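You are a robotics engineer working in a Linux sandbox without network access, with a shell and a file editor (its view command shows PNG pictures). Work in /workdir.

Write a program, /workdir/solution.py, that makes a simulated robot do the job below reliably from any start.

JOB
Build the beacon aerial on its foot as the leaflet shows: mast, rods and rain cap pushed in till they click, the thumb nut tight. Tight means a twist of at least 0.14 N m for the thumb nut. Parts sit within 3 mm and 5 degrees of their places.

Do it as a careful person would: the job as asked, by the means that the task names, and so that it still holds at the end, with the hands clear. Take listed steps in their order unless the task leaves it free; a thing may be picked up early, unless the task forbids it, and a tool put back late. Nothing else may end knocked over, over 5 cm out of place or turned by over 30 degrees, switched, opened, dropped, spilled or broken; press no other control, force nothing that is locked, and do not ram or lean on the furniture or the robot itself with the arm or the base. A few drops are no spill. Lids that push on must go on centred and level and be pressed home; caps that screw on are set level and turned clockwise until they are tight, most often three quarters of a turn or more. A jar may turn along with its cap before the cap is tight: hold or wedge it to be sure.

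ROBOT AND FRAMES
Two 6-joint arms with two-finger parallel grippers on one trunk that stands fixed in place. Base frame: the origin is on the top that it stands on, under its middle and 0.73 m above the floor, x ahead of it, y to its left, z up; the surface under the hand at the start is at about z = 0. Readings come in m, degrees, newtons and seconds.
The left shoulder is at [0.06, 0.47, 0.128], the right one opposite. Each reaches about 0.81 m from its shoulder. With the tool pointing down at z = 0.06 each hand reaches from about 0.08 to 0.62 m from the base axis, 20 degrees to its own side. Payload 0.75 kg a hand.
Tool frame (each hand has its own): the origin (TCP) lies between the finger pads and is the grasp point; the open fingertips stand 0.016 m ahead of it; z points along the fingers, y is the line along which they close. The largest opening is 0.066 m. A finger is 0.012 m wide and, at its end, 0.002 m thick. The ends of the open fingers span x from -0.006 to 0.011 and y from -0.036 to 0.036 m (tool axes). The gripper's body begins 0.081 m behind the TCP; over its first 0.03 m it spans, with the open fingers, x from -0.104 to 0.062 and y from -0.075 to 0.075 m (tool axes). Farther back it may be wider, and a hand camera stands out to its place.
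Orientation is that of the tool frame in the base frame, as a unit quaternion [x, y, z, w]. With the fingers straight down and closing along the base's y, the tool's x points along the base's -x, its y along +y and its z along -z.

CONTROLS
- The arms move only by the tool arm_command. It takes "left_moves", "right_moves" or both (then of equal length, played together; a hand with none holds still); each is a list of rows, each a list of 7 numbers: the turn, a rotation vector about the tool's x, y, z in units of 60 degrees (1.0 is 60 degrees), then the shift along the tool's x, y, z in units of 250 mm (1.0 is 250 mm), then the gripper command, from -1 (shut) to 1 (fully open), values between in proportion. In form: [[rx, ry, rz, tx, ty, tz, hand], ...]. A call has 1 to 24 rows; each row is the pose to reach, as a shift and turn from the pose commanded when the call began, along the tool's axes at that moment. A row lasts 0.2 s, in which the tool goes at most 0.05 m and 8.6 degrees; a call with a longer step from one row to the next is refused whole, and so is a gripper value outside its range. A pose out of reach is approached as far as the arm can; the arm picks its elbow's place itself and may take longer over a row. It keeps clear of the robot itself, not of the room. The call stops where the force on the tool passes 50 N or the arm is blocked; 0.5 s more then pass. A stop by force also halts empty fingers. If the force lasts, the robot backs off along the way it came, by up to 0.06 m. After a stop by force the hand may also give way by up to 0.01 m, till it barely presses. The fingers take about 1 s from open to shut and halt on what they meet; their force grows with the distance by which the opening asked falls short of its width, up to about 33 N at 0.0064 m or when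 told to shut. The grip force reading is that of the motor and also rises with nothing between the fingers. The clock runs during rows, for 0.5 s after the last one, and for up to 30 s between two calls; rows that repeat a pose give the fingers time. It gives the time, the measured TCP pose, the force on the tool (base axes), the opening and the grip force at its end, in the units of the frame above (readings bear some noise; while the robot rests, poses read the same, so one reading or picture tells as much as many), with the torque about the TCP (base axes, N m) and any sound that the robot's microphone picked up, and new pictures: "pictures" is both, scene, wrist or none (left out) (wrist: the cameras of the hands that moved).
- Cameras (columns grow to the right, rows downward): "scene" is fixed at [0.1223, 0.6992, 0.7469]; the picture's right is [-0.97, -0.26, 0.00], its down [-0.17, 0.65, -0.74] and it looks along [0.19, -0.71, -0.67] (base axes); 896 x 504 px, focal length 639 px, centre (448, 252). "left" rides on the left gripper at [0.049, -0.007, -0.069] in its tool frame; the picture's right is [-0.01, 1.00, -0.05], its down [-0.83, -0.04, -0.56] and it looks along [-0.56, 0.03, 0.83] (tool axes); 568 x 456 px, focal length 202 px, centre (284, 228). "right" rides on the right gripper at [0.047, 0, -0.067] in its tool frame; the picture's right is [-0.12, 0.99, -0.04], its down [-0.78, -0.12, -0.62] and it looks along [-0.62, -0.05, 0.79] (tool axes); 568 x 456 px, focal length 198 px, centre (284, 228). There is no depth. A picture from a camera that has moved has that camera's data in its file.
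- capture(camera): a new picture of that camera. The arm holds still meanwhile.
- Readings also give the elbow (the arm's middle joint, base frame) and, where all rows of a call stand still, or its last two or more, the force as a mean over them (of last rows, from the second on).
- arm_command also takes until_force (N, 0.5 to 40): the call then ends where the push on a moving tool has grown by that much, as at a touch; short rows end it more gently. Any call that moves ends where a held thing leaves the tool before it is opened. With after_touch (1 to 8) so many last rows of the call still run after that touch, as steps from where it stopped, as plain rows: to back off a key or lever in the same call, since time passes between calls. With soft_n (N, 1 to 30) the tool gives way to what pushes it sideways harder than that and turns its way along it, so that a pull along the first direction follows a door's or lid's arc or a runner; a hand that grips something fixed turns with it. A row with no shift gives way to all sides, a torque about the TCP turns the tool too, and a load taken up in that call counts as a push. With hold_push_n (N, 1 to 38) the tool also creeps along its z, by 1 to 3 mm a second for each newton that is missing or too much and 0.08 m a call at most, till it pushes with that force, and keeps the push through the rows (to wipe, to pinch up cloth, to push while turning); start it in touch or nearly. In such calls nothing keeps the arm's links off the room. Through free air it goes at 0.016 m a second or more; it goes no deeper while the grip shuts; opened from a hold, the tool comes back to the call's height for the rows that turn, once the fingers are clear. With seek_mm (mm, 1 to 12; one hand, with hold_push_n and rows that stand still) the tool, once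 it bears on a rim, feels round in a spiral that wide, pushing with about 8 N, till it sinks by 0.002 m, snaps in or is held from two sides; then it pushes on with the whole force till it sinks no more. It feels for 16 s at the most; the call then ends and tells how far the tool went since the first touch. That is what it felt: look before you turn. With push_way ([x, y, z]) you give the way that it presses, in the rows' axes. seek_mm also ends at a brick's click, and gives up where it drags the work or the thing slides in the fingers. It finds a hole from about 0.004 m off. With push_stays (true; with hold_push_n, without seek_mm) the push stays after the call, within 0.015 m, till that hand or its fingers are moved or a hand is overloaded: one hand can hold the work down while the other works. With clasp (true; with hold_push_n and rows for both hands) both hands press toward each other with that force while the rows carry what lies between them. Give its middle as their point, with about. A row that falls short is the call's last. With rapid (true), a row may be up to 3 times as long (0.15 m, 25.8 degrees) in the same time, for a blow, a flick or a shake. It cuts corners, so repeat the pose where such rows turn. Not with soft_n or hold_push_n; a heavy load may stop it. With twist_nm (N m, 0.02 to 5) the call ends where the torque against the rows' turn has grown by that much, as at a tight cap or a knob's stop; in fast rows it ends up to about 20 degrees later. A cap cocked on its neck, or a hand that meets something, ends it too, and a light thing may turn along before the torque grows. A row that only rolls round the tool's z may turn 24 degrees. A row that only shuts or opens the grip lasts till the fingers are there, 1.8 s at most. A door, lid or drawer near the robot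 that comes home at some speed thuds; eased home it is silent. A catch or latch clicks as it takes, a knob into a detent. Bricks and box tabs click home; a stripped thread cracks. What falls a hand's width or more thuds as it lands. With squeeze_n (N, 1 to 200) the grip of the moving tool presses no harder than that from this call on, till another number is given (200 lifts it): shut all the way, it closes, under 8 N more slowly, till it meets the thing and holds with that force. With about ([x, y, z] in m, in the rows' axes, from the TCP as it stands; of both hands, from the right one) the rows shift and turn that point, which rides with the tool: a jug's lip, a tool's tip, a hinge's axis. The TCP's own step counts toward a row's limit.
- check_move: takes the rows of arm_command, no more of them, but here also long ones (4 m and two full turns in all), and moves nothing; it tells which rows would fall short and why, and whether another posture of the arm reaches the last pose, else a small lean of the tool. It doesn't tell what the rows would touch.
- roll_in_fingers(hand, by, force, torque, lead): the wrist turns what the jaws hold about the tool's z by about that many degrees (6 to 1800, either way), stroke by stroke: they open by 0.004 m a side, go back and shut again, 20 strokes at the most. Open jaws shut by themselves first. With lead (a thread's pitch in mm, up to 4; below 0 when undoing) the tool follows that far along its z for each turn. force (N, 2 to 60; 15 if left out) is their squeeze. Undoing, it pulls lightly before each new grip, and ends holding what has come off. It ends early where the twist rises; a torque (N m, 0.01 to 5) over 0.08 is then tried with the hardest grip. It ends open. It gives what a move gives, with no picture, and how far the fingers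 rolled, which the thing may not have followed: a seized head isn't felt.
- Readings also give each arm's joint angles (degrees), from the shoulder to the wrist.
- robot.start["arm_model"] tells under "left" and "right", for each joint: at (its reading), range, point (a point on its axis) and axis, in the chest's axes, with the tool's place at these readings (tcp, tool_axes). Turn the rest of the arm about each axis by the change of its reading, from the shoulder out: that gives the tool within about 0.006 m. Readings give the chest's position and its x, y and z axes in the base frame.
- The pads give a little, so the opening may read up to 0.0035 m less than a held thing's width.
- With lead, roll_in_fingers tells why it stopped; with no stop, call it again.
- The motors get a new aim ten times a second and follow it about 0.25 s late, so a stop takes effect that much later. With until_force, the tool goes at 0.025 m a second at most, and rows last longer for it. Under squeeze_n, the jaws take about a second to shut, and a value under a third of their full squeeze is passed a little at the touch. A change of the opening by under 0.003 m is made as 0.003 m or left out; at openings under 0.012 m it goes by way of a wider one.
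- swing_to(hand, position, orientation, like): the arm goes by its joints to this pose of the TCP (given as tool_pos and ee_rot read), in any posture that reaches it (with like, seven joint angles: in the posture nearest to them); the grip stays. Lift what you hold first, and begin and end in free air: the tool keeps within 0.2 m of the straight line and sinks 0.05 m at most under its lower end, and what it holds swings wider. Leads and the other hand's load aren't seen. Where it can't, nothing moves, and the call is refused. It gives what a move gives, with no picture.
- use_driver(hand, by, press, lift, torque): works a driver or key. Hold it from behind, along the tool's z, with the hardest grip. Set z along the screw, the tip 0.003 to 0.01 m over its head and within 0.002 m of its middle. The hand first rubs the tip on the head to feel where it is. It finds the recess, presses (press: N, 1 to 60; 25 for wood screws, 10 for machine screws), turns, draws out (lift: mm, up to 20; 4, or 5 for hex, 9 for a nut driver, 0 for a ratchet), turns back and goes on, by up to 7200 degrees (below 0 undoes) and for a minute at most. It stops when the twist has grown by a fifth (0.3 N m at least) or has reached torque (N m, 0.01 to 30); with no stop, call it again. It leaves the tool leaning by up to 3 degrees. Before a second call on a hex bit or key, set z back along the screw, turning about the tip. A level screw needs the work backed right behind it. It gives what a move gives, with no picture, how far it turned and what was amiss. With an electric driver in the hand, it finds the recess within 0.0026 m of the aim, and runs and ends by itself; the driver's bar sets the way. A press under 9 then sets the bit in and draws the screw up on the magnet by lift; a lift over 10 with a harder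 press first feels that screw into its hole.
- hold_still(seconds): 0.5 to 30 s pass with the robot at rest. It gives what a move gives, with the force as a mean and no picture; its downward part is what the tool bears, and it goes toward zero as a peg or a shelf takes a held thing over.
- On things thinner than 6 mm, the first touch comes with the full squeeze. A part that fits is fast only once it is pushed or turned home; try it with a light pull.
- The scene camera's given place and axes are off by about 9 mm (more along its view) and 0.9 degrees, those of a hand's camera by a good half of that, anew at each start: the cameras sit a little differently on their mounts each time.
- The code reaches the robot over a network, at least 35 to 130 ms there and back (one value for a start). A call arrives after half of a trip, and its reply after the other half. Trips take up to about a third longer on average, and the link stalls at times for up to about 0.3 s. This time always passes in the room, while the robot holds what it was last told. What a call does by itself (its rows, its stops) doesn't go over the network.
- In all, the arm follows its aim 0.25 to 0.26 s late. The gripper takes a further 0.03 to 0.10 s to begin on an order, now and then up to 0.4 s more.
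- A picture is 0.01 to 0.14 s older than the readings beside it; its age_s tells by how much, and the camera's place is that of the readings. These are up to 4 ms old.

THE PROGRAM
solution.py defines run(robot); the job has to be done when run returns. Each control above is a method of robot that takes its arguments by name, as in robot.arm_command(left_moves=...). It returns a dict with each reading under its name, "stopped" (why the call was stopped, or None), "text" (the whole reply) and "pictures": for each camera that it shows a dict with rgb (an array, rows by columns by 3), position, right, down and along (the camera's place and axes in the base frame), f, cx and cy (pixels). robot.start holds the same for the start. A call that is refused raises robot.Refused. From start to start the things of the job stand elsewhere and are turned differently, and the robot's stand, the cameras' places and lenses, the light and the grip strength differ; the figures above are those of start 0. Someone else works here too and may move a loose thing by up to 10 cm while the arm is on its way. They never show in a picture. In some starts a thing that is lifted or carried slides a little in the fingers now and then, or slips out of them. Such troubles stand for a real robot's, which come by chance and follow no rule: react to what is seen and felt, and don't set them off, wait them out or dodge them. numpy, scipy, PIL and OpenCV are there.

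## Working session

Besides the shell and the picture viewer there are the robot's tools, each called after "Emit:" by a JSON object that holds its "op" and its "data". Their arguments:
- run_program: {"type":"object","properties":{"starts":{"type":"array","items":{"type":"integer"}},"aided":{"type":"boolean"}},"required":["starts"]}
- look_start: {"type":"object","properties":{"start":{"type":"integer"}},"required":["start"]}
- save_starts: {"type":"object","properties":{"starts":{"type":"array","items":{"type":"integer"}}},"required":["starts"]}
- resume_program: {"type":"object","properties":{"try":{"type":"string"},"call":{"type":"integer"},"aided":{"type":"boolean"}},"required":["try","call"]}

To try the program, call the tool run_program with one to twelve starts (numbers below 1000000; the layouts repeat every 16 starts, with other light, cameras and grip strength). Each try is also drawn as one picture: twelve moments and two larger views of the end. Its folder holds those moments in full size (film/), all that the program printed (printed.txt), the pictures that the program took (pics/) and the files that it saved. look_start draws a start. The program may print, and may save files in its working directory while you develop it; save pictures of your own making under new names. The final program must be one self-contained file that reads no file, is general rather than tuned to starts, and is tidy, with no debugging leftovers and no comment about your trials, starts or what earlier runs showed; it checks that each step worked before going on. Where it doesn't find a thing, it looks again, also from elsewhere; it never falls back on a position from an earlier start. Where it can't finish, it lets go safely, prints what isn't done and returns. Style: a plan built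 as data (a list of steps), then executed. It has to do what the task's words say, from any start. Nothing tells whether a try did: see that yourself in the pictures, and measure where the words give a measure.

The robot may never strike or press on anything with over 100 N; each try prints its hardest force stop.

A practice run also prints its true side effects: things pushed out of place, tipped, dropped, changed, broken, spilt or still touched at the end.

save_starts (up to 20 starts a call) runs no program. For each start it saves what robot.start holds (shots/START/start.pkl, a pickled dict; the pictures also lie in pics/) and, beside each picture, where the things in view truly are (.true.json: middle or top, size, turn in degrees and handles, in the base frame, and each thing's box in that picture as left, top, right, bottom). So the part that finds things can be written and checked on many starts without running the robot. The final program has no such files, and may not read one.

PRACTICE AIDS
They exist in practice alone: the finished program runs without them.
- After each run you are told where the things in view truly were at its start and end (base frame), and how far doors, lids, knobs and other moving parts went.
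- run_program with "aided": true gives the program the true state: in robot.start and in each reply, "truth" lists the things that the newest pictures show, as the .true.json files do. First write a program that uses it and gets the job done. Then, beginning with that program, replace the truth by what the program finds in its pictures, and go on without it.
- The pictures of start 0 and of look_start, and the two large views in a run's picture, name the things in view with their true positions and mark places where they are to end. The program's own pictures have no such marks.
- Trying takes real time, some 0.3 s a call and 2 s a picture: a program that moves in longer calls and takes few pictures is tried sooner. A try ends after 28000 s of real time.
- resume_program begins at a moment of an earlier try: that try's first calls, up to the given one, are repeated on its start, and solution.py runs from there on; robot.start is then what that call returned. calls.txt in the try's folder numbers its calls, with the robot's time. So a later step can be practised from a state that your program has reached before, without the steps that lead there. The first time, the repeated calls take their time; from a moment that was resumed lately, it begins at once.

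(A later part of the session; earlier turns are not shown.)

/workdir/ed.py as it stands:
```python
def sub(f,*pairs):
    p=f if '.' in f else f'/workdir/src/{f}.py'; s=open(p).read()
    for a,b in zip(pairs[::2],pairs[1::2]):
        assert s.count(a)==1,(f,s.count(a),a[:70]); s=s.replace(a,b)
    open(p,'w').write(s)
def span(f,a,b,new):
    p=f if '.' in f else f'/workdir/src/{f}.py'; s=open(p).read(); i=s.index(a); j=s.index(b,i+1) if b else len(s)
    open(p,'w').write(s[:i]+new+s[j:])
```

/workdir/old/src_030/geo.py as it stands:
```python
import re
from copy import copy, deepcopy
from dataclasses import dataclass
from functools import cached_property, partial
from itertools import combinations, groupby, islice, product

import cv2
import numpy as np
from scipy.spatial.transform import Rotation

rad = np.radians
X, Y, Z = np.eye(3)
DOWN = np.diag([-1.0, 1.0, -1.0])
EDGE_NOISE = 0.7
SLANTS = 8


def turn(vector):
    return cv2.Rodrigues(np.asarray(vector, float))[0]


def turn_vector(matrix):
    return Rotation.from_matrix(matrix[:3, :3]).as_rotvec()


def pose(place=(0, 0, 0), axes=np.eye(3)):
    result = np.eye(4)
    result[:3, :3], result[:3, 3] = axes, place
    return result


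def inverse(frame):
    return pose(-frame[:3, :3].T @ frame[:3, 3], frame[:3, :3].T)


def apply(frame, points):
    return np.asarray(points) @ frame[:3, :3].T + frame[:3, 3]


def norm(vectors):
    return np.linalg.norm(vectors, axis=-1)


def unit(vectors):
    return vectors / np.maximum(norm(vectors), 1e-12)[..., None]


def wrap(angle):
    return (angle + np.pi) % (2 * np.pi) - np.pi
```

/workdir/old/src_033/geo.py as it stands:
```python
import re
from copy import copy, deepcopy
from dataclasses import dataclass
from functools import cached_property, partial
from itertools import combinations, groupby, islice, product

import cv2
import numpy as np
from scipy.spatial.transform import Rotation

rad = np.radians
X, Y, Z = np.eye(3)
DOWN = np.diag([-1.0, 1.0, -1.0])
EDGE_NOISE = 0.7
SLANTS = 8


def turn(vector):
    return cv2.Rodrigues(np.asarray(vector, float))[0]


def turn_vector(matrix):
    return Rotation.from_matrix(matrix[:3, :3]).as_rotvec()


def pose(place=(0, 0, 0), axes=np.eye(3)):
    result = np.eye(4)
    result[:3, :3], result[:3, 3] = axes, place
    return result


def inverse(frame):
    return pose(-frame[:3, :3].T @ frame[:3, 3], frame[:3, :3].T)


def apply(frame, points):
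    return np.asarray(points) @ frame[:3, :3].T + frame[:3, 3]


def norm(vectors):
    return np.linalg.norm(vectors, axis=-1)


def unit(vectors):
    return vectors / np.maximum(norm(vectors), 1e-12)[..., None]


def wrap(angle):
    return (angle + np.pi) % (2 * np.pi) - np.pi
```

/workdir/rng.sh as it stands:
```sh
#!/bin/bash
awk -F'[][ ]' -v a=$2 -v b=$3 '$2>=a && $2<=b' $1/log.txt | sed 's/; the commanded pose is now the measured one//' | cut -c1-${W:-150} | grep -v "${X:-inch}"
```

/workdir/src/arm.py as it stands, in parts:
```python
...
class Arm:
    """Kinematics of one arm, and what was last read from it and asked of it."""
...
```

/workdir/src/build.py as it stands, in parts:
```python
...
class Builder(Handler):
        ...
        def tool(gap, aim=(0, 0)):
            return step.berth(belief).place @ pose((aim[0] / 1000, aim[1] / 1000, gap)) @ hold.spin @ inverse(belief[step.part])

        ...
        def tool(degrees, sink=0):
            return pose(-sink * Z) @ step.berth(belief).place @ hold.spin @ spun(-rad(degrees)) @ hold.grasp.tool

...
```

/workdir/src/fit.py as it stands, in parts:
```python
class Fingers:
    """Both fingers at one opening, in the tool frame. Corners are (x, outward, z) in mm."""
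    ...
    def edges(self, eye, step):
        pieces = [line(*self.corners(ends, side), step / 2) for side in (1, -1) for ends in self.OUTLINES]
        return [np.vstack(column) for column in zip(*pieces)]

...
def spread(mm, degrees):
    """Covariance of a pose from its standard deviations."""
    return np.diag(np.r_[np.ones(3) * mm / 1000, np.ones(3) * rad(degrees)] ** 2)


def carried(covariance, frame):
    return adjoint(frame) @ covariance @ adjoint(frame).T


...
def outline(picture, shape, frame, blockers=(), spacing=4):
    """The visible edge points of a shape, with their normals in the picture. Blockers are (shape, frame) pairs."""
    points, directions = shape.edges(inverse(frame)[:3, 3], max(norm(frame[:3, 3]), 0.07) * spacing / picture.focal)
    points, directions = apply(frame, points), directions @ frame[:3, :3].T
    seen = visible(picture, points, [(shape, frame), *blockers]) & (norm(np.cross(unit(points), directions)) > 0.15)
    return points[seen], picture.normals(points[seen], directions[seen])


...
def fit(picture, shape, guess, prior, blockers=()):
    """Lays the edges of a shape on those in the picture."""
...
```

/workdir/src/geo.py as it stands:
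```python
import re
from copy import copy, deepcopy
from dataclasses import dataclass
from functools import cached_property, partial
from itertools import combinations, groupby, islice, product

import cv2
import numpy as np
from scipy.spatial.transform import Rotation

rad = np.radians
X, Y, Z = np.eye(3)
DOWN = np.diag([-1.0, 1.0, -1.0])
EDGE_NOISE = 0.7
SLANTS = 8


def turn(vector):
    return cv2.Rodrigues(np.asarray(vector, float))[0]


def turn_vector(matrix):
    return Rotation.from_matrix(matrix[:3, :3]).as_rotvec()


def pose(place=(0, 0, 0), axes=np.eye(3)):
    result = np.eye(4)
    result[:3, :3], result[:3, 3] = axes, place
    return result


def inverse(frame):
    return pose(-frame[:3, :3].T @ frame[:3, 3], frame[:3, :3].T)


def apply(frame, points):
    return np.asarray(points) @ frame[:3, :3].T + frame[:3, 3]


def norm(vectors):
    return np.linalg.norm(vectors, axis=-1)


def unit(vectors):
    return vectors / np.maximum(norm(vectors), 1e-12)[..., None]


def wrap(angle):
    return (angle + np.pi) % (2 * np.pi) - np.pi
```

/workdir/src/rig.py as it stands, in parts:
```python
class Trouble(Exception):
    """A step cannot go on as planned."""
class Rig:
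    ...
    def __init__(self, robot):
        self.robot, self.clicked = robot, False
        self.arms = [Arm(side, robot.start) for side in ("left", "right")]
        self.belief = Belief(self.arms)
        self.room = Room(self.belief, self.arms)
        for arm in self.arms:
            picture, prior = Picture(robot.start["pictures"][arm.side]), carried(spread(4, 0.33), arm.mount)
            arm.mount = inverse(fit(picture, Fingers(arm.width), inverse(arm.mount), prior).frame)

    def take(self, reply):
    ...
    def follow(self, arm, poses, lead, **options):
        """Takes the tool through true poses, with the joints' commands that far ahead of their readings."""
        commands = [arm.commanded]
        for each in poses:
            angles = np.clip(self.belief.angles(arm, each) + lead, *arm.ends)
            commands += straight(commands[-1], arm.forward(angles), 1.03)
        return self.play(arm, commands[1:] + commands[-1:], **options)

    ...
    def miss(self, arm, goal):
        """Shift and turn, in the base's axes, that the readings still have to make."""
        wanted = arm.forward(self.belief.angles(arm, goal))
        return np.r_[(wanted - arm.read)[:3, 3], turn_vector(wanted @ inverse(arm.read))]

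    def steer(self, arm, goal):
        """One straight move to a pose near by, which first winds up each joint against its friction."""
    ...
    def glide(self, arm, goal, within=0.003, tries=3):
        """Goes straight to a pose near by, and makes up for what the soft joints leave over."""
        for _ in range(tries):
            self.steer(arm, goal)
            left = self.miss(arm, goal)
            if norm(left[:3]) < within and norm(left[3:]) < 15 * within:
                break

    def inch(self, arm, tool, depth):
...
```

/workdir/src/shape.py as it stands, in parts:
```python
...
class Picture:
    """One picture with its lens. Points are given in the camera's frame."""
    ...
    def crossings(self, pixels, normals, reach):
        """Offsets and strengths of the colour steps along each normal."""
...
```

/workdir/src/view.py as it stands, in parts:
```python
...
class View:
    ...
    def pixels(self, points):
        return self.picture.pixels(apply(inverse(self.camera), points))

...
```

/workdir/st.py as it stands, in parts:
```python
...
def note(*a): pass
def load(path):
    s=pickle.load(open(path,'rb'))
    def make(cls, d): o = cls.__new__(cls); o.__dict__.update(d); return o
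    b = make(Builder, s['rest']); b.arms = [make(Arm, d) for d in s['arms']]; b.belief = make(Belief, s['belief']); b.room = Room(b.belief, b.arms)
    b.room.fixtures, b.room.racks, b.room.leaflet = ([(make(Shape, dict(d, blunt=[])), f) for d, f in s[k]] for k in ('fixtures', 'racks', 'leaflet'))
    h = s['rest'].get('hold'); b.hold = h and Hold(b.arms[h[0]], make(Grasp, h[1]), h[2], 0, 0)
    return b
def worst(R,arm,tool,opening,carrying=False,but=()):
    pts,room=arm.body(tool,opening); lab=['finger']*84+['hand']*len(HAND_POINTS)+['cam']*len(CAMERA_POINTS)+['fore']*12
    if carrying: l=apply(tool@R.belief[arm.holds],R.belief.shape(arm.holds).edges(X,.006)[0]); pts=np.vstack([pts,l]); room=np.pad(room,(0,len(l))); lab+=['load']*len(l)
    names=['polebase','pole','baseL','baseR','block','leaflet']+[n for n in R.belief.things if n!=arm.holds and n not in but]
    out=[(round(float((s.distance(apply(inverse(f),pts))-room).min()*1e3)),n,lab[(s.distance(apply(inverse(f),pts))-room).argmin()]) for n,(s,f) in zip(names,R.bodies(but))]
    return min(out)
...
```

View /workdir/v/a.png

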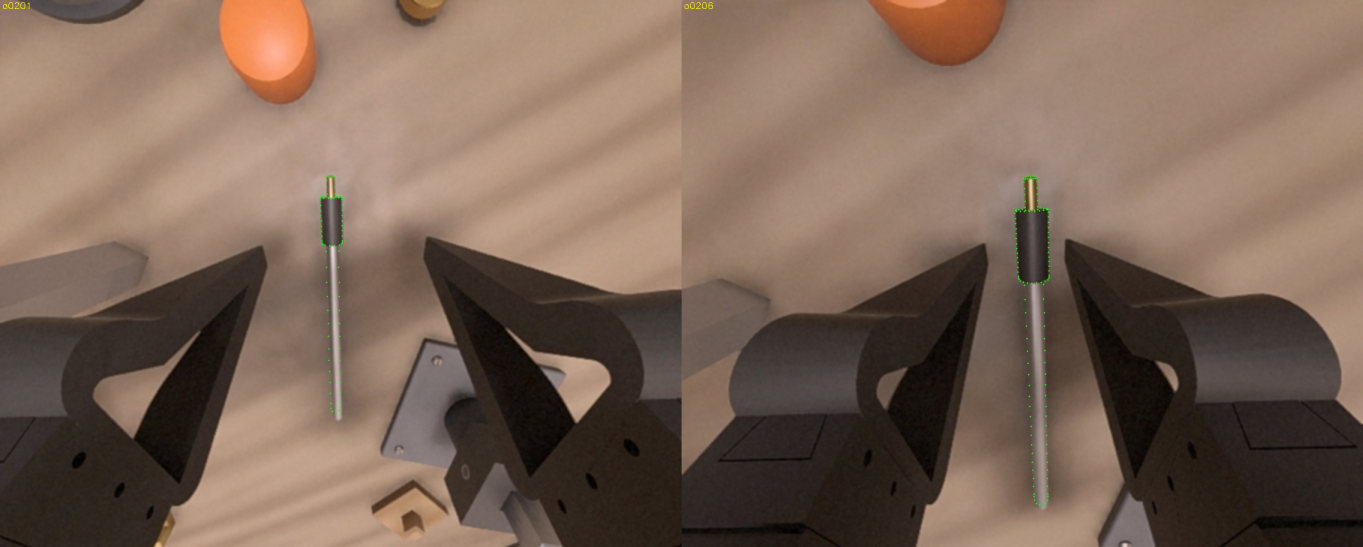

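```bash
cd /workdir && cat > an63.py <<'E'
exec(open('st.py').read())
for st in (410,451,496,540,585,632):
    b=load(f'runs/035_start37/state{st}.pkl'); a=b.arms[1]; T=b.belief.tool(a)
    print(st,worst(b.room,a,T,a.width,but=['reflector rod 1']),'mast top in tool',apply(inverse(T)@b.belief['mast'],145*b.belief.mm*Z)*1e3,'peg',apply(inverse(T)@b.belief['foot'],86*b.belief.mm*Z)*1e3,'rod',apply(inverse(T)@b.belief['reflector rod 1'],31*b.belief.mm*Z)*1e3, 'up',T[2,:3].round(2).tolist())
print(b.belief['right'][6:9]*1e3,np.degrees(b.belief['right'][:6]),b.belief['left'][6:9]*1e3,np.degrees(b.belief['left'][:6]))
E
python3 an63.py; ls runs/035_start37/film
```

```text
410 (19, 'mast', 'hand') mast top in tool [  13.9 -127.6 -117.2] peg [-119.   106.6  -92.9] rod [-0.1 -2.3 22.2] up [0.28, 0.01, -0.96]
451 (15, 'mast', 'hand') mast top in tool [  -8.4 -109.5 -123.6] peg [-15.3 153.9 -64.1] rod [ 1.2 -0.2 21.6] up [0.28, 0.0, -0.96]
496 (26, 'mast', 'cam') mast top in tool [124.4   7.7 -85.8] peg [-114.7 -116.7  -91.1] rod [ 0.6  0.6 21.8] up [0.26, -0.0, -0.96]
540 (13, 'reflector hub', 'hand') mast top in tool [105.1 -72.8 -91.1] peg [-164.   -63.5 -105.8] rod [ 0.4 -0.4 21.8] up [0.27, 0.0, -0.96]
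585 (36, 'rain cap', 'finger') mast top in tool [159.3  46.2 -76.6] peg [   5.8 -174.4  -56.8] rod [ 0.6 -0.2 21.9] up [0.26, -0.01, -0.96]
632 (24, 'mast', 'hand') mast top in tool [ 78.   79.4 -99.3] peg [  52.2 -183.2  -44.5] rod [ 0.4 -0.8 21.5] up [0.26, -0.01, -0.96]
[ 0.3 -2.  12.2] [-1.7 -0.3 -0.3  4.1  2.7  4.6] [1.1 1.9 4.3] [-0.1 -0.1 -0.1 -1.3 -0.4  1.3]
00_0s.png
01_24s.png
02_68s.png
03_118s.png
04_148s.png
05_185s.png
06_249s.png
07_311s.png
08_384s.png
09_473s.png
10_613s.png
11_747s.png
```

View /workdir/runs/035_start37/film.png

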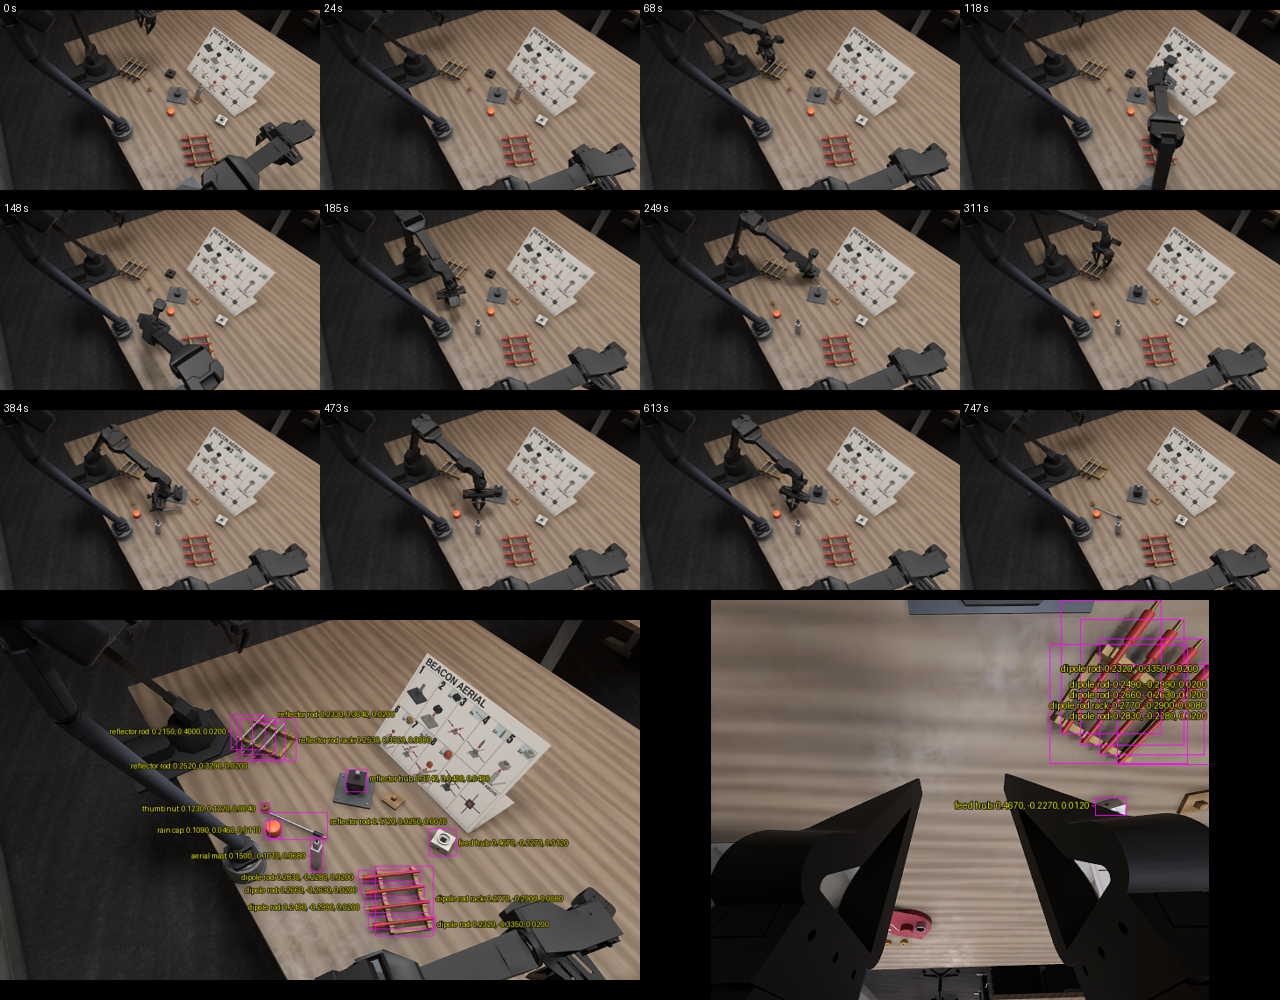

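```bash
cd /workdir && sed -n '/^class Picture/,$p' src/geo.py src/shape.py | head -75; ls runs/035_start37/pics | head -5
```

```text
class Picture:
    """One picture with its lens. Points are given in the camera's frame."""

    def __init__(self, data):
        self.rgb = cv2.GaussianBlur(np.asarray(data["rgb"], np.float32), (0, 0), 0.6)
        self.focal, self.centre = data["f"], np.array([data["cx"], data["cy"]]) - 0.5
        self.size = np.array(self.rgb.shape[1::-1])
        axes = Rotation.from_matrix(np.column_stack([data["right"], data["down"], data["along"]]))
        self.stated = pose(data["position"], axes.as_matrix())
        self.free = np.ones(self.rgb.shape[:2], np.uint8)

    def pixels(self, points):
        return self.centre + self.focal * points[..., :2] / np.maximum(points[..., 2:], 1e-3)

    def normals(self, points, directions):
        along = unit(self.pixels(points + 1e-4 * directions) - self.pixels(points))
        return along[:, ::-1] * [1, -1]

    def shows(self, pixels):
        inside = ((pixels > 3) & (pixels < self.size - 4)).all(-1)
        spot = np.clip(np.rint(pixels), 0, self.size - 1).astype(int)
        return inside & (self.free[spot[..., 1], spot[..., 0]] > 0)

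    def colours(self, pixels):
        grid = np.asarray(pixels, np.float32)
        found = cv2.remap(self.rgb, grid.reshape(len(grid), -1, 2), None, cv2.INTER_LINEAR,
                          borderMode=cv2.BORDER_REPLICATE)
        return found.reshape(grid.shape[:-1] + (3,))

    @cached_property
    def edge_gaps(self):
        return edge_gaps(self.rgb, self.free > 0)

    def nearness(self, pixels, slants, width):
        """How well each pixel lies on an edge of its slant."""
        spot = np.clip(pixels + 0.5, 0, self.size - 1).astype(int)
        return nearness(self.edge_gaps[slants, spot[..., 1], spot[..., 0]], width)

    def crossings(self, pixels, normals, reach):
        """Offsets and strengths of the colour steps along each normal."""
        offsets = np.arange(-reach - 1, reach + 1.25, 0.5)
        grid = pixels[:, None] + offsets[:, None] * normals[:, None]
        aside = (normals[:, ::-1] * [1, -1])[:, None]
        profile = sum(self.colours(grid + k * aside) for k in (-1.2, -0.4, 0.4, 1.2)) / 4
        slope = norm(profile[:, 2:] - profile[:, :-2]) / np.sqrt(3)
        before, here, after = slope[:, :-2], slope[:, 1:-1], slope[:, 2:]
        strength = here * np.sqrt(140 / (40 + profile[:, 2:-2].mean(2)))
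        peak = (here >= before) & (here > after) & (strength > 0.35 * cv2.dilate(strength, np.ones((1, 11), np.uint8)))
        shift = 0.25 * (after - before) / np.maximum(2 * here - before - after, 1e-6)
        return offsets[2:-2] + np.where(peak, shift, 0), np.where(peak, strength, 0)
000_left.json
000_left.png
000_right.json
000_right.png
000_scene.json
```

Emit:
{"op": "save_starts", "data": {"starts": [37,19,21,61]}}

```text
shots/37: start.pkl, pics/000_scene.true.json, pics/000_right.true.json, pics/000_left.true.json
shots/19: start.pkl, pics/000_scene.true.json, pics/000_right.true.json, pics/000_left.true.json
shots/21: start.pkl, pics/000_scene.true.json, pics/000_right.true.json, pics/000_left.true.json
shots/61: start.pkl, pics/000_scene.true.json, pics/000_right.true.json, pics/000_left.true.json
```

```bash
cd /workdir && cat > an64.py <<'E'
exec(open('st.py').read())
import os
def cal(k,side):
    s=pickle.load(open(f'shots/{k}/start.pkl','rb')); a=Arm(side,s); p=Picture(s['pictures'][side])
    f=fit(p,Fingers(a.width),inverse(a.mount),carried(spread(4,.33),a.mount)); return a,p,f
def draw(p,sh,fr,col,im=None):
    if im is None: im=cv2.resize((255*(p.rgb[:,:,::-1]/255)**.55).astype(np.uint8),None,fx=3,fy=3,interpolation=cv2.INTER_CUBIC)
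    for q in p.pixels(outline(p,sh,fr)[0]): cv2.circle(im,tuple(np.rint(q*3+1).astype(int).tolist()),1,col,-1)
    return im
if __name__=='__main__':
  R=[]
  for k in sorted(map(int,os.listdir('shots'))):
    for side in ('left','right'):
        a,p,f=cal(k,side); d=(inverse(f.frame)-a.mount)[:3,3]*1e3; R.append(np.r_[k,side=='right',d,f.share*100])
  R=np.array(R); print(R[:,2:].mean(0),R[:,2:].std(0)); print(R[np.argsort(-norm(R[:,2:5]))[:8]]); print(R[np.argsort(R[:,5])[:10]]); print(R[R[:,0]==37],R[R[:,0]==19])
  a,p,f=cal(37,'right'); im=draw(p,Fingers(a.width),f.frame,(0,255,0)); draw(p,Fingers(a.width),inverse(a.mount),(0,0,255),im); cv2.imwrite('v/a.png',im[500:])
E
rm -f v/a.png; python3 an64.py
```

```text
[ 0.9  0.5  0.1 98.9] [4.3 3.3 5.2 1.3]
[[121.    1.    8.3  -0.  -12.6 100. ]
 [ 37.    1.    7.2 -10.9  -4.9  92.6]
 [137.    0.    6.7  -0.3 -11.7 100. ]
 [124.    0.   -6.    4.7  10.5  98.6]
 [ 28.    0.  -10.    2.1   7.5  99.5]
 [108.    0.   -6.2   7.9   7.   99.5]
 [ 10.    0.    6.3   4.4  -9.5  97.4]
 [100.    1.    6.5  -5.9  -8.4  99.4]]
[[ 37.    1.    7.2 -10.9  -4.9  92.6]
 [113.    0.   -5.9   0.3   5.1  92.9]
 [107.    1.    7.6   2.9  -3.1  94.7]
 [  0.    0.   -4.2   2.7  -4.9  94.9]
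 [129.    0.    4.7   2.2  -2.6  96.4]
 [112.    0.   -4.1  -3.6  -1.4  96.7]
 [128.    0.   -2.7   2.3  -2.4  96.7]
 [128.    1.    2.8  -3.6  -4.3  96.8]
 [114.    1.   -0.5   3.2   0.   97. ]
 [  1.    1.   -6.    2.8   7.5  97.1]]
[[ 37.    0.    2.9  -0.    2.8  99.7]
 [ 37.    1.    7.2 -10.9  -4.9  92.6]] [[19.   0.   6.5  5.5 -2.1 98.5]
 [19.   1.  -5.1  4.1  4.9 98.7]]
```

View /workdir/v/a.png

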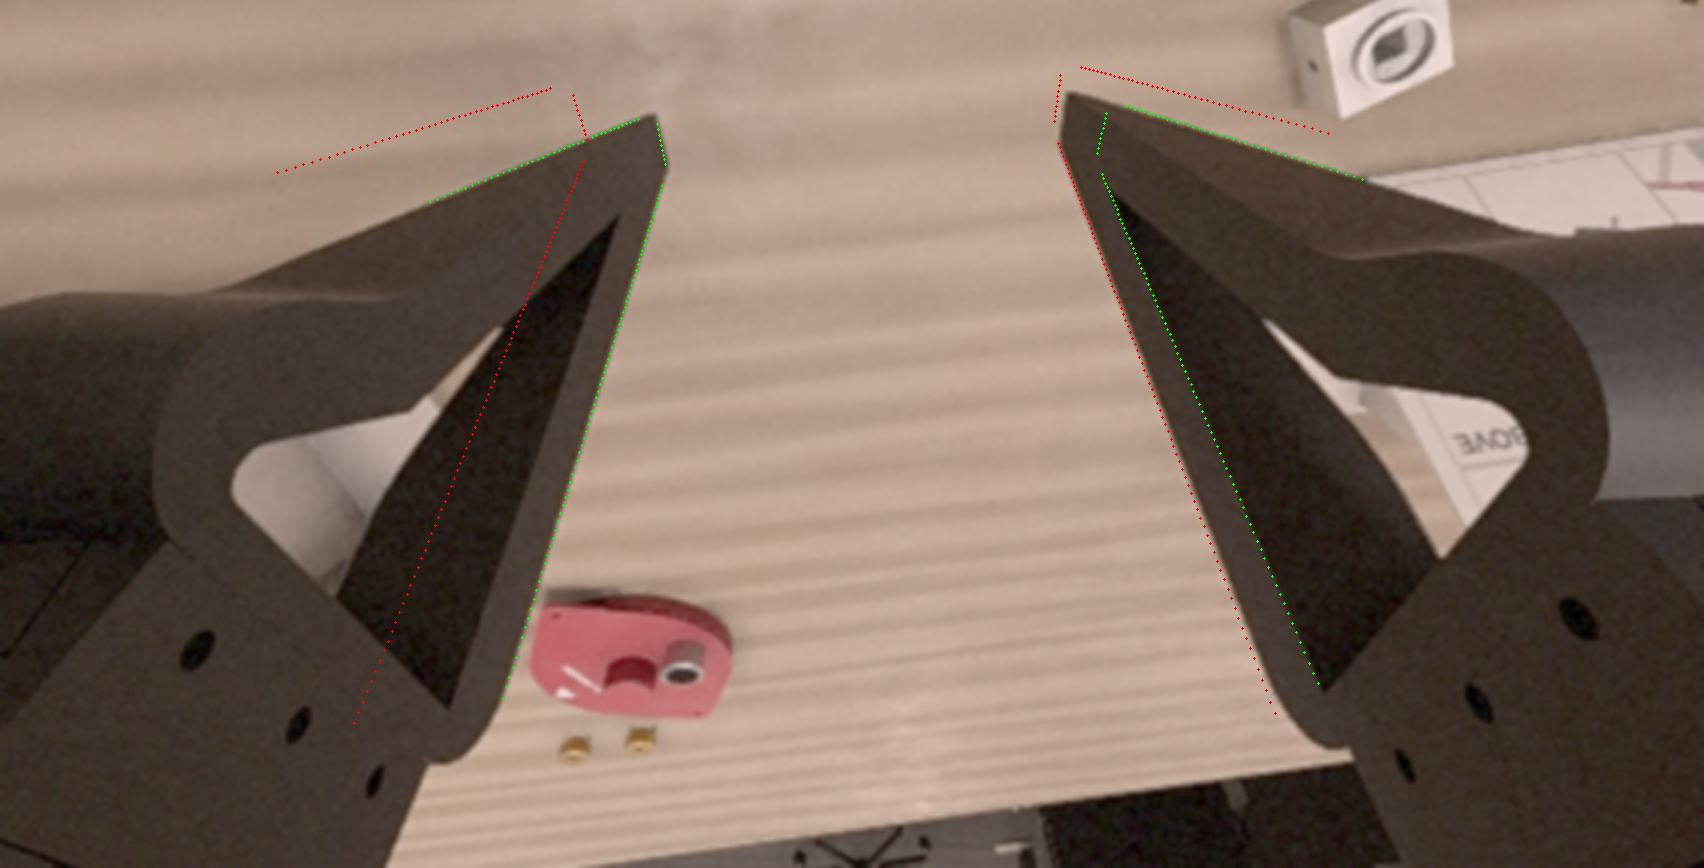

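```bash
cd /workdir && cat > an65.py <<'E'
__name__='x'; exec(open('an64.py').read())
t0=time.time(); bad=0
for k in sorted(map(int,os.listdir('shots'))):
    for side in ('left','right'):
        a,p,f0=cal(k,side); F=Fingers(a.width); prior=carried(spread(4,.33),a.mount)
        fits=[fit(p,F,inverse(a.mount)@pose(s),prior) for s in 0.007*np.vstack([np.zeros(3),np.eye(3),-np.eye(3)])]
        def contrast(f):
            pts,n=outline(p,F,f.frame); return p.crossings(p.pixels(pts),n,1)[1].max(1).mean()
        best=max(fits,key=contrast); dist=lambda f:norm((inverse(f.frame)-inverse(best.frame))[:3,3])*1e3
        if max(map(dist,fits))>1.2: print(k,side,'best %.2f %.0f |'%(best.share,contrast(best)),*['%d: %.0fmm %.2f %.0f;'%(i,dist(f),f.share,contrast(f)) for i,f in enumerate(fits) if dist(f)>1.2])
print(time.time()-t0)
E
timeout 550 python3 an65.py | cut -c1-170 | tail -42
```

```text
6 right best 1.00 72 | 6: 20mm 0.88 34;
10 left best 0.97 55 | 6: 20mm 0.86 26;
28 left best 0.99 64 | 2: 16mm 0.52 29; 3: 18mm 0.54 29; 4: 17mm 0.55 29;
28 right best 0.98 55 | 6: 20mm 0.87 27;
37 right best 1.00 49 | 0: 12mm 0.93 34; 1: 20mm 0.87 23; 2: 12mm 0.93 34; 4: 12mm 0.93 34; 5: 20mm 0.87 23; 6: 20mm 0.87 23;
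100 right best 0.99 51 | 6: 20mm 0.87 24;
108 left best 0.99 40 | 4: 11mm 0.52 19;
108 right best 0.99 42 | 6: 20mm 0.85 20;
110 left best 0.99 76 | 6: 19mm 0.88 37;
111 right best 1.00 52 | 6: 20mm 0.87 27;
116 right best 1.00 43 | 6: 19mm 0.87 21;
121 right best 1.00 53 | 1: 13mm 0.91 38; 2: 13mm 0.91 38; 4: 13mm 0.91 38; 6: 20mm 0.86 25;
124 left best 0.99 40 | 4: 17mm 0.54 20;
126 left best 0.99 73 | 6: 20mm 0.88 36;
127 left best 0.99 60 | 6: 20mm 0.89 30;
130 right best 1.00 80 | 6: 11mm 0.91 57;
137 left best 1.00 50 | 1: 19mm 0.86 25; 5: 19mm 0.86 25; 6: 19mm 0.86 25;
33.82771134376526
```

```bash
cd /workdir && python3 - <<'E'
from ed import *
sub('rig','''            picture, prior = Picture(robot.start["pictures"][arm.side]), carried(spread(4, 0.33), arm.mount)
            arm.mount = inverse(fit(picture, Fingers(arm.width), inverse(arm.mount), prior).frame)
''','''            arm.mount = true_mount(Picture(robot.start["pictures"][arm.side]), Fingers(arm.width), arm.mount)
''','''        for _ in range(tries):
            self.steer(arm, goal)
            left = self.miss(arm, goal)
            if norm(left[:3]) < within and norm(left[3:]) < 15 * within:
                break
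''','''        strain = np.zeros(3)
        for _ in range(tries):
            self.steer(arm, goal)
            left = self.miss(arm, goal)
            strain += left[:3]
            note("strain %.0f" % (norm(strain) * 1e3), _) if norm(strain) > 0.008 else 0  # dev
            if norm(left[:3]) < within and norm(left[3:]) < 15 * within:
                break
            if norm(strain) > 0.018:
                self.follow(arm, [self.belief.tool(arm)], -arm.SAG)
                arm.balks.append(arm.read)
                raise Trouble(f"something holds the {arm.side} hand up")
''')
open('src/fit.py','a').write('''

def true_mount(picture, fingers, stated):
    """Where a camera sits on its hand: there the outline of the fingers lies on the starkest edges."""
    def contrast(found):
        points, normals = outline(picture, fingers, found.frame)
        return picture.crossings(picture.pixels(points), normals, 1)[1].max(1).mean()

    guesses = [inverse(stated) @ pose(0.007 * way) for way in (0 * X, X, Y, Z, -X, -Y, -Z)]
    return inverse(max((fit(picture, fingers, guess, carried(spread(4, 0.33), stated)) for guess in guesses), key=contrast).frame)
''')
E
W=120 ./rng.sh runs/035_start19 765 812; echo; W=120 ./rng.sh runs/035_start19 944 981; echo;  W=120 ./rng.sh runs/035_start33 712 759
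```

```text
[768 1196s]   track rain cap ok 0.97/112 [ 0.5  0.1 -0.2] [-0.3  0.2  0. ] s 0.934
[770 1199s]   track rain cap ok 0.83/116 [ 0.1 -0.   0.2] [-0.3  0.2 -0. ] s 0.934
[772 1201s]   track rain cap ok 0.76/114 [ 0.2 -0.2 -0.1] [-0.6  0.3 -0. ] s 0.934
[774 1204s] grip rain cap 37.1 of 39.2
[776 1207s]   track rain cap ok 0.62/76 [ 0.6  0.6 -1.5] [-0.6  5.5  0. ] s 0.934
[779 1214s]   leap rain cap 2
[779 1214s]   track rain cap ok 0.82/99 [-0.8 -0.2  2.6] [ 0.9 -8.3  0. ] s 0.934
[779 1214s]   track feed hub ok 0.80/195 [-0.2  1.2 -0.9] [-0.2 -0.4  0.1] s 0.934
[782 1218s]   track rain cap ok 0.73/90 [-0.4 -0.1 -0.3] [ 0.   0.6 -0. ] s 0.934
[782 1218s]   track feed hub ok 0.76/230 [-0.1  0.1 -0.4] [ 0.1 -0.2 -0. ] s 0.934
[784 1220s]   track rain cap ok 0.72/89 [-0.1 -0.  -0.1] [-0.1  0.3  0. ] s 0.934
[784 1220s]   track feed hub ok 0.71/217 [ 0.3  0.2 -0.1] [-0.1 -0.2  0.1] s 0.934
[790 1227s] push gap 5.7 lat [-0.9  1.9 -0. ] rot [-0.2  0.7  0.6] F 6.1 of 0 [ 0.4  1.6 -6.1]
[791 1228s] push gap 5.4 lat [-1.   1.8 -0. ] rot [-0.1  0.7  0.7] F 6.3 of 0 [-0.3  2.8 -6.3]
[792 1229s] push gap 5.3 lat [-1.1  2.  -0. ] rot [-0.1  0.8  1.1] F 8.4 of 3 [-0.1  2.7 -8.4]
[793 1230s] push gap 5.3 lat [-1.1  1.9 -0. ] rot [-0.2  0.8  1. ] F 9.7 of 6 [-0.4  1.  -9.7]
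[794 1231s] push gap 5.3 lat [-1.1  1.8 -0. ] rot [-0.2  0.8  1. ] F 11.8 of 9 [  1.5  -1.2 -11.8]
[795 1232s] TRY rain cap (0, 0) gap 5.3 False
[799 1237s]   track rain cap ok 0.70/87 [-0.  -0.  -0.1] [-0.   0.2 -0. ] s 0.934
[799 1237s]   track feed hub ok 0.71/216 [-0.3 -0.4 -0. ] [-0.1 -0.1 -0.1] s 0.934
[800 1238s]   track rain cap ok 0.69/85 [-0. -0. -0.] [-0.   0.1  0. ] s 0.934
[800 1238s]   track feed hub ok 0.71/218 [-0.  -0.1 -0.1] [-0.1 -0.  -0.1] s 0.934
[806 1245s] push gap 6.7 lat [0.  1.1 0. ] rot [ 0.4 -0.1  0.1] F 0.2 of 0 [ 1.3 -2.3 -0.2]
[807 1246s] push gap 5.8 lat [0.1 0.7 0. ] rot [0.3 0.2 0. ] F 2.9 of 3 [ 0.2 -1.7 -2.9]
[808 1247s] push gap 5.8 lat [0.1 0.7 0. ] rot [0.3 0.2 0. ] F 3.2 of 2 [ 1.7 -4.5 -3.2]
[809 1248s] push gap 5.7 lat [-0.3  0.7 -0. ] rot [ 0.2  0.2 -0.1] F 3.8 of 5 [ 1.4 -3.2 -3.8]
[810 1249s] push gap 5.7 lat [-0.7  0.8 -0. ] rot [0.2 0.3 0.3] F 10.7 of 8 [  2.8  -3.8 -10.7]
[811 1250s] TRY rain cap (0, 0) gap 5.7 False

[945 1401s]   track rain cap ok 0.95/126 [ 0.3 -0.1 -0.4] [ 0.1 -0.4  0. ] s 0.934
[948 1404s]   track rain cap ok 0.88/130 [0.1 0.1 0.1] [ 0.1 -0.4  0. ] s 0.934
[951 1409s] grip rain cap 37.2 of 39.2
[953 1412s]   track rain cap ok 0.86/96 [ 0.7 -0.9  0.3] [ 0.2 -1.1  0. ] s 0.934
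[955 1417s]   track rain cap ok 0.78/87 [ 0.1  0.  -0.2] [-0.   0.3 -0. ] s 0.934
[955 1417s]   track feed hub ok 0.83/220 [ 0.8  0.7 -0.3] [-0.   0.2  0.1] s 0.934
[958 1420s]   track rain cap ok 0.82/91 [-0.5 -0.   0.9] [ 0.  -1.3 -0. ] s 0.934
[958 1420s]   track feed hub ok 0.79/181 [ 0.3  0.1 -0. ] [ 0.1  0.1 -0. ] s 0.934
[960 1422s]   track rain cap ok 0.82/89 [-0.5  0.   0.6] [ 0.1 -1.  -0. ] s 0.934
[960 1422s]   track feed hub ok 0.83/187 [-0.2  0.2 -0.1] [-0.1  0.1  0. ] s 0.934
[965 1428s] push gap 4.7 lat [ 0.6 -0.8  0. ] rot [-0.1 -0.1  0.2] F 0.5 of 0 [-0.1 -2.  -0.5]
[966 1429s] push gap 3.5 lat [ 0.  -0.4  0. ] rot [0.1 0.  0.1] F 1.3 of 0 [-0.6 -2.7 -1.3]
[967 1430s] push gap 3.0 lat [ 0.  -0.4  0. ] rot [0.1 0.  0.1] F -0.5 of 0 [ 0.4 -2.   0.5]
[968 1431s] push gap 2.0 lat [-0.1 -0.2 -0. ] rot [ 0.4 -0.   0. ] F 3.0 of 3 [ 1.  -3.2 -3. ]
[969 1432s] push gap 2.0 lat [-0.1 -0.2 -0. ] rot [ 0.4 -0.   0. ] F 3.1 of 2 [ 2.1 -3.4 -3.1]
[970 1433s] push gap 1.8 lat [-0.4  0.1 -0. ] rot [0.5 0.1 0. ] F 8.6 of 5 [ 1.5 -3.4 -8.6]
[971 1434s] push gap 1.7 lat [-0.4 -0.  -0. ] rot [0.6 0.2 0. ] F 9.7 of 8 [ 1.3 -2.8 -9.7]
[972 1435s] push gap 1.6 lat [-0.4 -0.2 -0. ] rot [0.6 0.2 0. ] F 12.7 of 11 [  1.1  -3.1 -12.7]
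[973 1436s] push gap 1.6 lat [-0.2 -0.7 -0. ] rot [0.5 0.2 0. ] F 14.7 of 14 [ -0.6  -2.3 -14.7]
[974 1437s] push gap 1.4 lat [-0.1 -0.9  0. ] rot [0.4 0.3 0.1] F 18.1 of 17 [  0.5  -1.7 -18.1]
[975 1438s] push gap 1.3 lat [-0.1 -1.   0. ] rot [0.5 0.2 0.1] F 19.4 of 20 [  0.9  -3.6 -19.4]
[976 1439s] push gap 1.3 lat [-0.1 -1.1  0. ] rot [0.5 0.2 0.1] F 21.7 of 23 [  0.2  -1.9 -21.7]
[977 1440s] TEXT ['heard: snap']
[977 1440s] push gap 0.3 lat [-0.3 -0.8 -0. ] rot [0.5 0.2 0.1] F 27.7 of 26 [ -0.9   0.4 -27.7]
[978 1442s] TRY rain cap (0, 0) gap 0.3 True
[981 1446s]   track rain cap ok 0.94/73 [ 0.1 -0.4 -1.4] [0.2 0.1 0. ] s 0.934
[981 1446s]   track feed hub ok 0.80/109 [0.3 0.2 0.3] [ 0.  -0.1  0.8] s 0.934
[981 1446s] RESULT rain cap [-0.1 -0.3 -0.4] [ 0.3  0.1 -0. ]
[981 1446s] ALL DONE
[981 1446s] CHECKPOINT 13

[712 1106s] grip rain cap 39.8 of 41.7
[714 1108s]   track rain cap ok 0.82/103 [-0.1 -0.3  0. ] [ 0.1 -0.1  0. ] s 0.994
[716 1114s]   track rain cap ok 0.88/110 [-0.   0.1 -0. ] [0.2 0.  0. ] s 0.994
[716 1114s]   track feed hub ok 0.82/186 [-0.9  0.  -0.5] [ 0.3 -0.3  0. ] s 0.994
[719 1117s]   track rain cap ok 0.87/109 [-0.1 -0.1  0.2] [-0.1 -0.2 -0. ] s 0.994
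[719 1117s]   track feed hub ok 0.86/196 [ 0.1  0.  -0.3] [ 0.1 -0.1  0.1] s 0.994
[721 1119s]   track rain cap ok 0.88/111 [-0.1 -0.   0.1] [-0.1 -0.  -0. ] s 0.994
[721 1119s]   track feed hub ok 0.80/179 [-0.   0.4 -0.2] [-0.  -0.1  0. ] s 0.994
[727 1126s] push gap 8.5 lat [0.4 0.4 0. ] rot [-0.3  0.4  0. ] F -0.3 of 0 [1.8 2.3 0.3]
[728 1127s] push gap 6.1 lat [0.6 1.  0. ] rot [0.  0.2 0.1] F -0.3 of 3 [1.8 2.8 0.3]
[729 1128s] push gap 5.3 lat [1.  0.5 0. ] rot [-0.   0.2 -0.3] F 3.1 of 2 [ 1.9  2.  -3.1]
[730 1129s] push gap 5.3 lat [0.9 0.3 0. ] rot [-0.   0.2 -0.2] F 2.3 of 1 [ 2.6  1.7 -2.3]
[731 1130s] push gap 5.2 lat [0.7 0.1 0. ] rot [-0.2  0.3 -0.2] F 4.8 of 4 [ 0.8  1.5 -4.8]
[732 1131s] push gap 5.0 lat [0.7 0.1 0. ] rot [-0.2  0.6 -0.3] F 11.6 of 7 [  3.3   2.6 -11.6]
[733 1132s] TRY rain cap (0, 0) gap 5.0 False
[736 1135s]   track rain cap ok 0.86/108 [-0.1 -0.   0.1] [-0.1 -0.1 -0. ] s 0.994
[736 1135s]   track feed hub ok 0.80/176 [-0.1 -0.3  0.1] [-0.1 -0.1  0.2] s 0.994
[737 1136s]   track rain cap ok 0.86/108 [-0.  0. -0.] [-0.  0. -0.] s 0.994
[737 1136s]   track feed hub ok 0.78/173 [-0.1 -0.1  0.1] [-0.1 -0.  -0.1] s 0.994
[743 1143s] push gap 7.6 lat [-0.7 -0.  -0. ] rot [-0.   0.1  0.1] F 0.0 of 0 [-0.1  0.8  0. ]
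[744 1144s] push gap 6.3 lat [-0.6  0.4  0. ] rot [-0.   0.1  0.3] F 0.1 of 0 [-0.7  0.6 -0.1]
[745 1145s] push gap 5.0 lat [-0.3  0.5  0. ] rot [-0.   0.1  0.3] F -0.6 of 0 [-0.2  0.3  0.6]
[746 1146s] push gap 3.9 lat [-0.3  0.5  0. ] rot [-0.   0.1  0.3] F -0.6 of 0 [0.2 0.3 0.6]
[747 1147s] push gap 1.9 lat [-0.   0.3  0. ] rot [-0.2 -0.1  0.3] F -0.5 of 0 [0.2 1.1 0.5]
[748 1148s] push gap 1.1 lat [-0.3 -0.  -0. ] rot [-0.3 -0.1  0.2] F 2.2 of 0 [-1.1  0.  -2.2]
[749 1149s] push gap 1.1 lat [-0.6 -0.3 -0. ] rot [-0.4  0.1  0.2] F 5.1 of 0 [-1.   0.  -5.1]
[750 1150s] push gap 1.0 lat [-0.7 -0.2 -0. ] rot [-0.5  0.   0.1] F 8.9 of 3 [-0.1  0.9 -8.9]
[751 1151s] push gap 0.9 lat [-0.7 -0.2 -0. ] rot [-0.5  0.   0.1] F 9.5 of 6 [ 0.9  1.6 -9.5]
[752 1152s] push gap 0.8 lat [-0.7 -0.1 -0. ] rot [-0.6  0.1 -0. ] F 13.8 of 9 [ -0.2  -0.3 -13.8]
[753 1153s] push gap 0.7 lat [-0.7 -0.2 -0. ] rot [-0.6  0.1 -0. ] F 18.3 of 12 [ -0.4  -0.9 -18.3]
[754 1154s] push gap 0.6 lat [-0.8 -0.2 -0. ] rot [-0.7  0.1  0.2] F 22.4 of 15 [  0.5   0.4 -22.4]
[755 1155s] TEXT ['heard: snap']
[755 1155s] push gap -0.4 lat [-0.3  0.2  0. ] rot [-0.7  0.1  0.2] F 23.2 of 18 [  0.1   1.  -23.2]
[756 1156s] TRY rain cap (0, 0) gap -0.4 True
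[759 1161s]   track rain cap ok 0.97/87 [ 0.1 -0.2 -1.5] [ 0.1  0.3 -0. ] s 0.994
[759 1161s]   track feed hub ok 0.88/83 [-0.3 -0.3 -0. ] [0. 0. 1.] s 0.994
[759 1161s] RESULT rain cap [ 0.3  0.1 -0.4] [ 0.   0.3 -0. ]
[759 1161s] ALL DONE
[759 1161s] CHECKPOINT 13
```

```bash
cd /workdir && rm -f v/a.png; python3 - <<'E'
import cv2,numpy as np
ims=[cv2.imread('runs/035_start19/o%04d.jpg'%n)[150:650,310:830] for n in (776,784,800,953,960,981)]
cv2.imwrite('v/a.png',np.vstack([np.hstack(ims[:3]),np.hstack(ims[3:])]))
E
```

```text
(no output)
```

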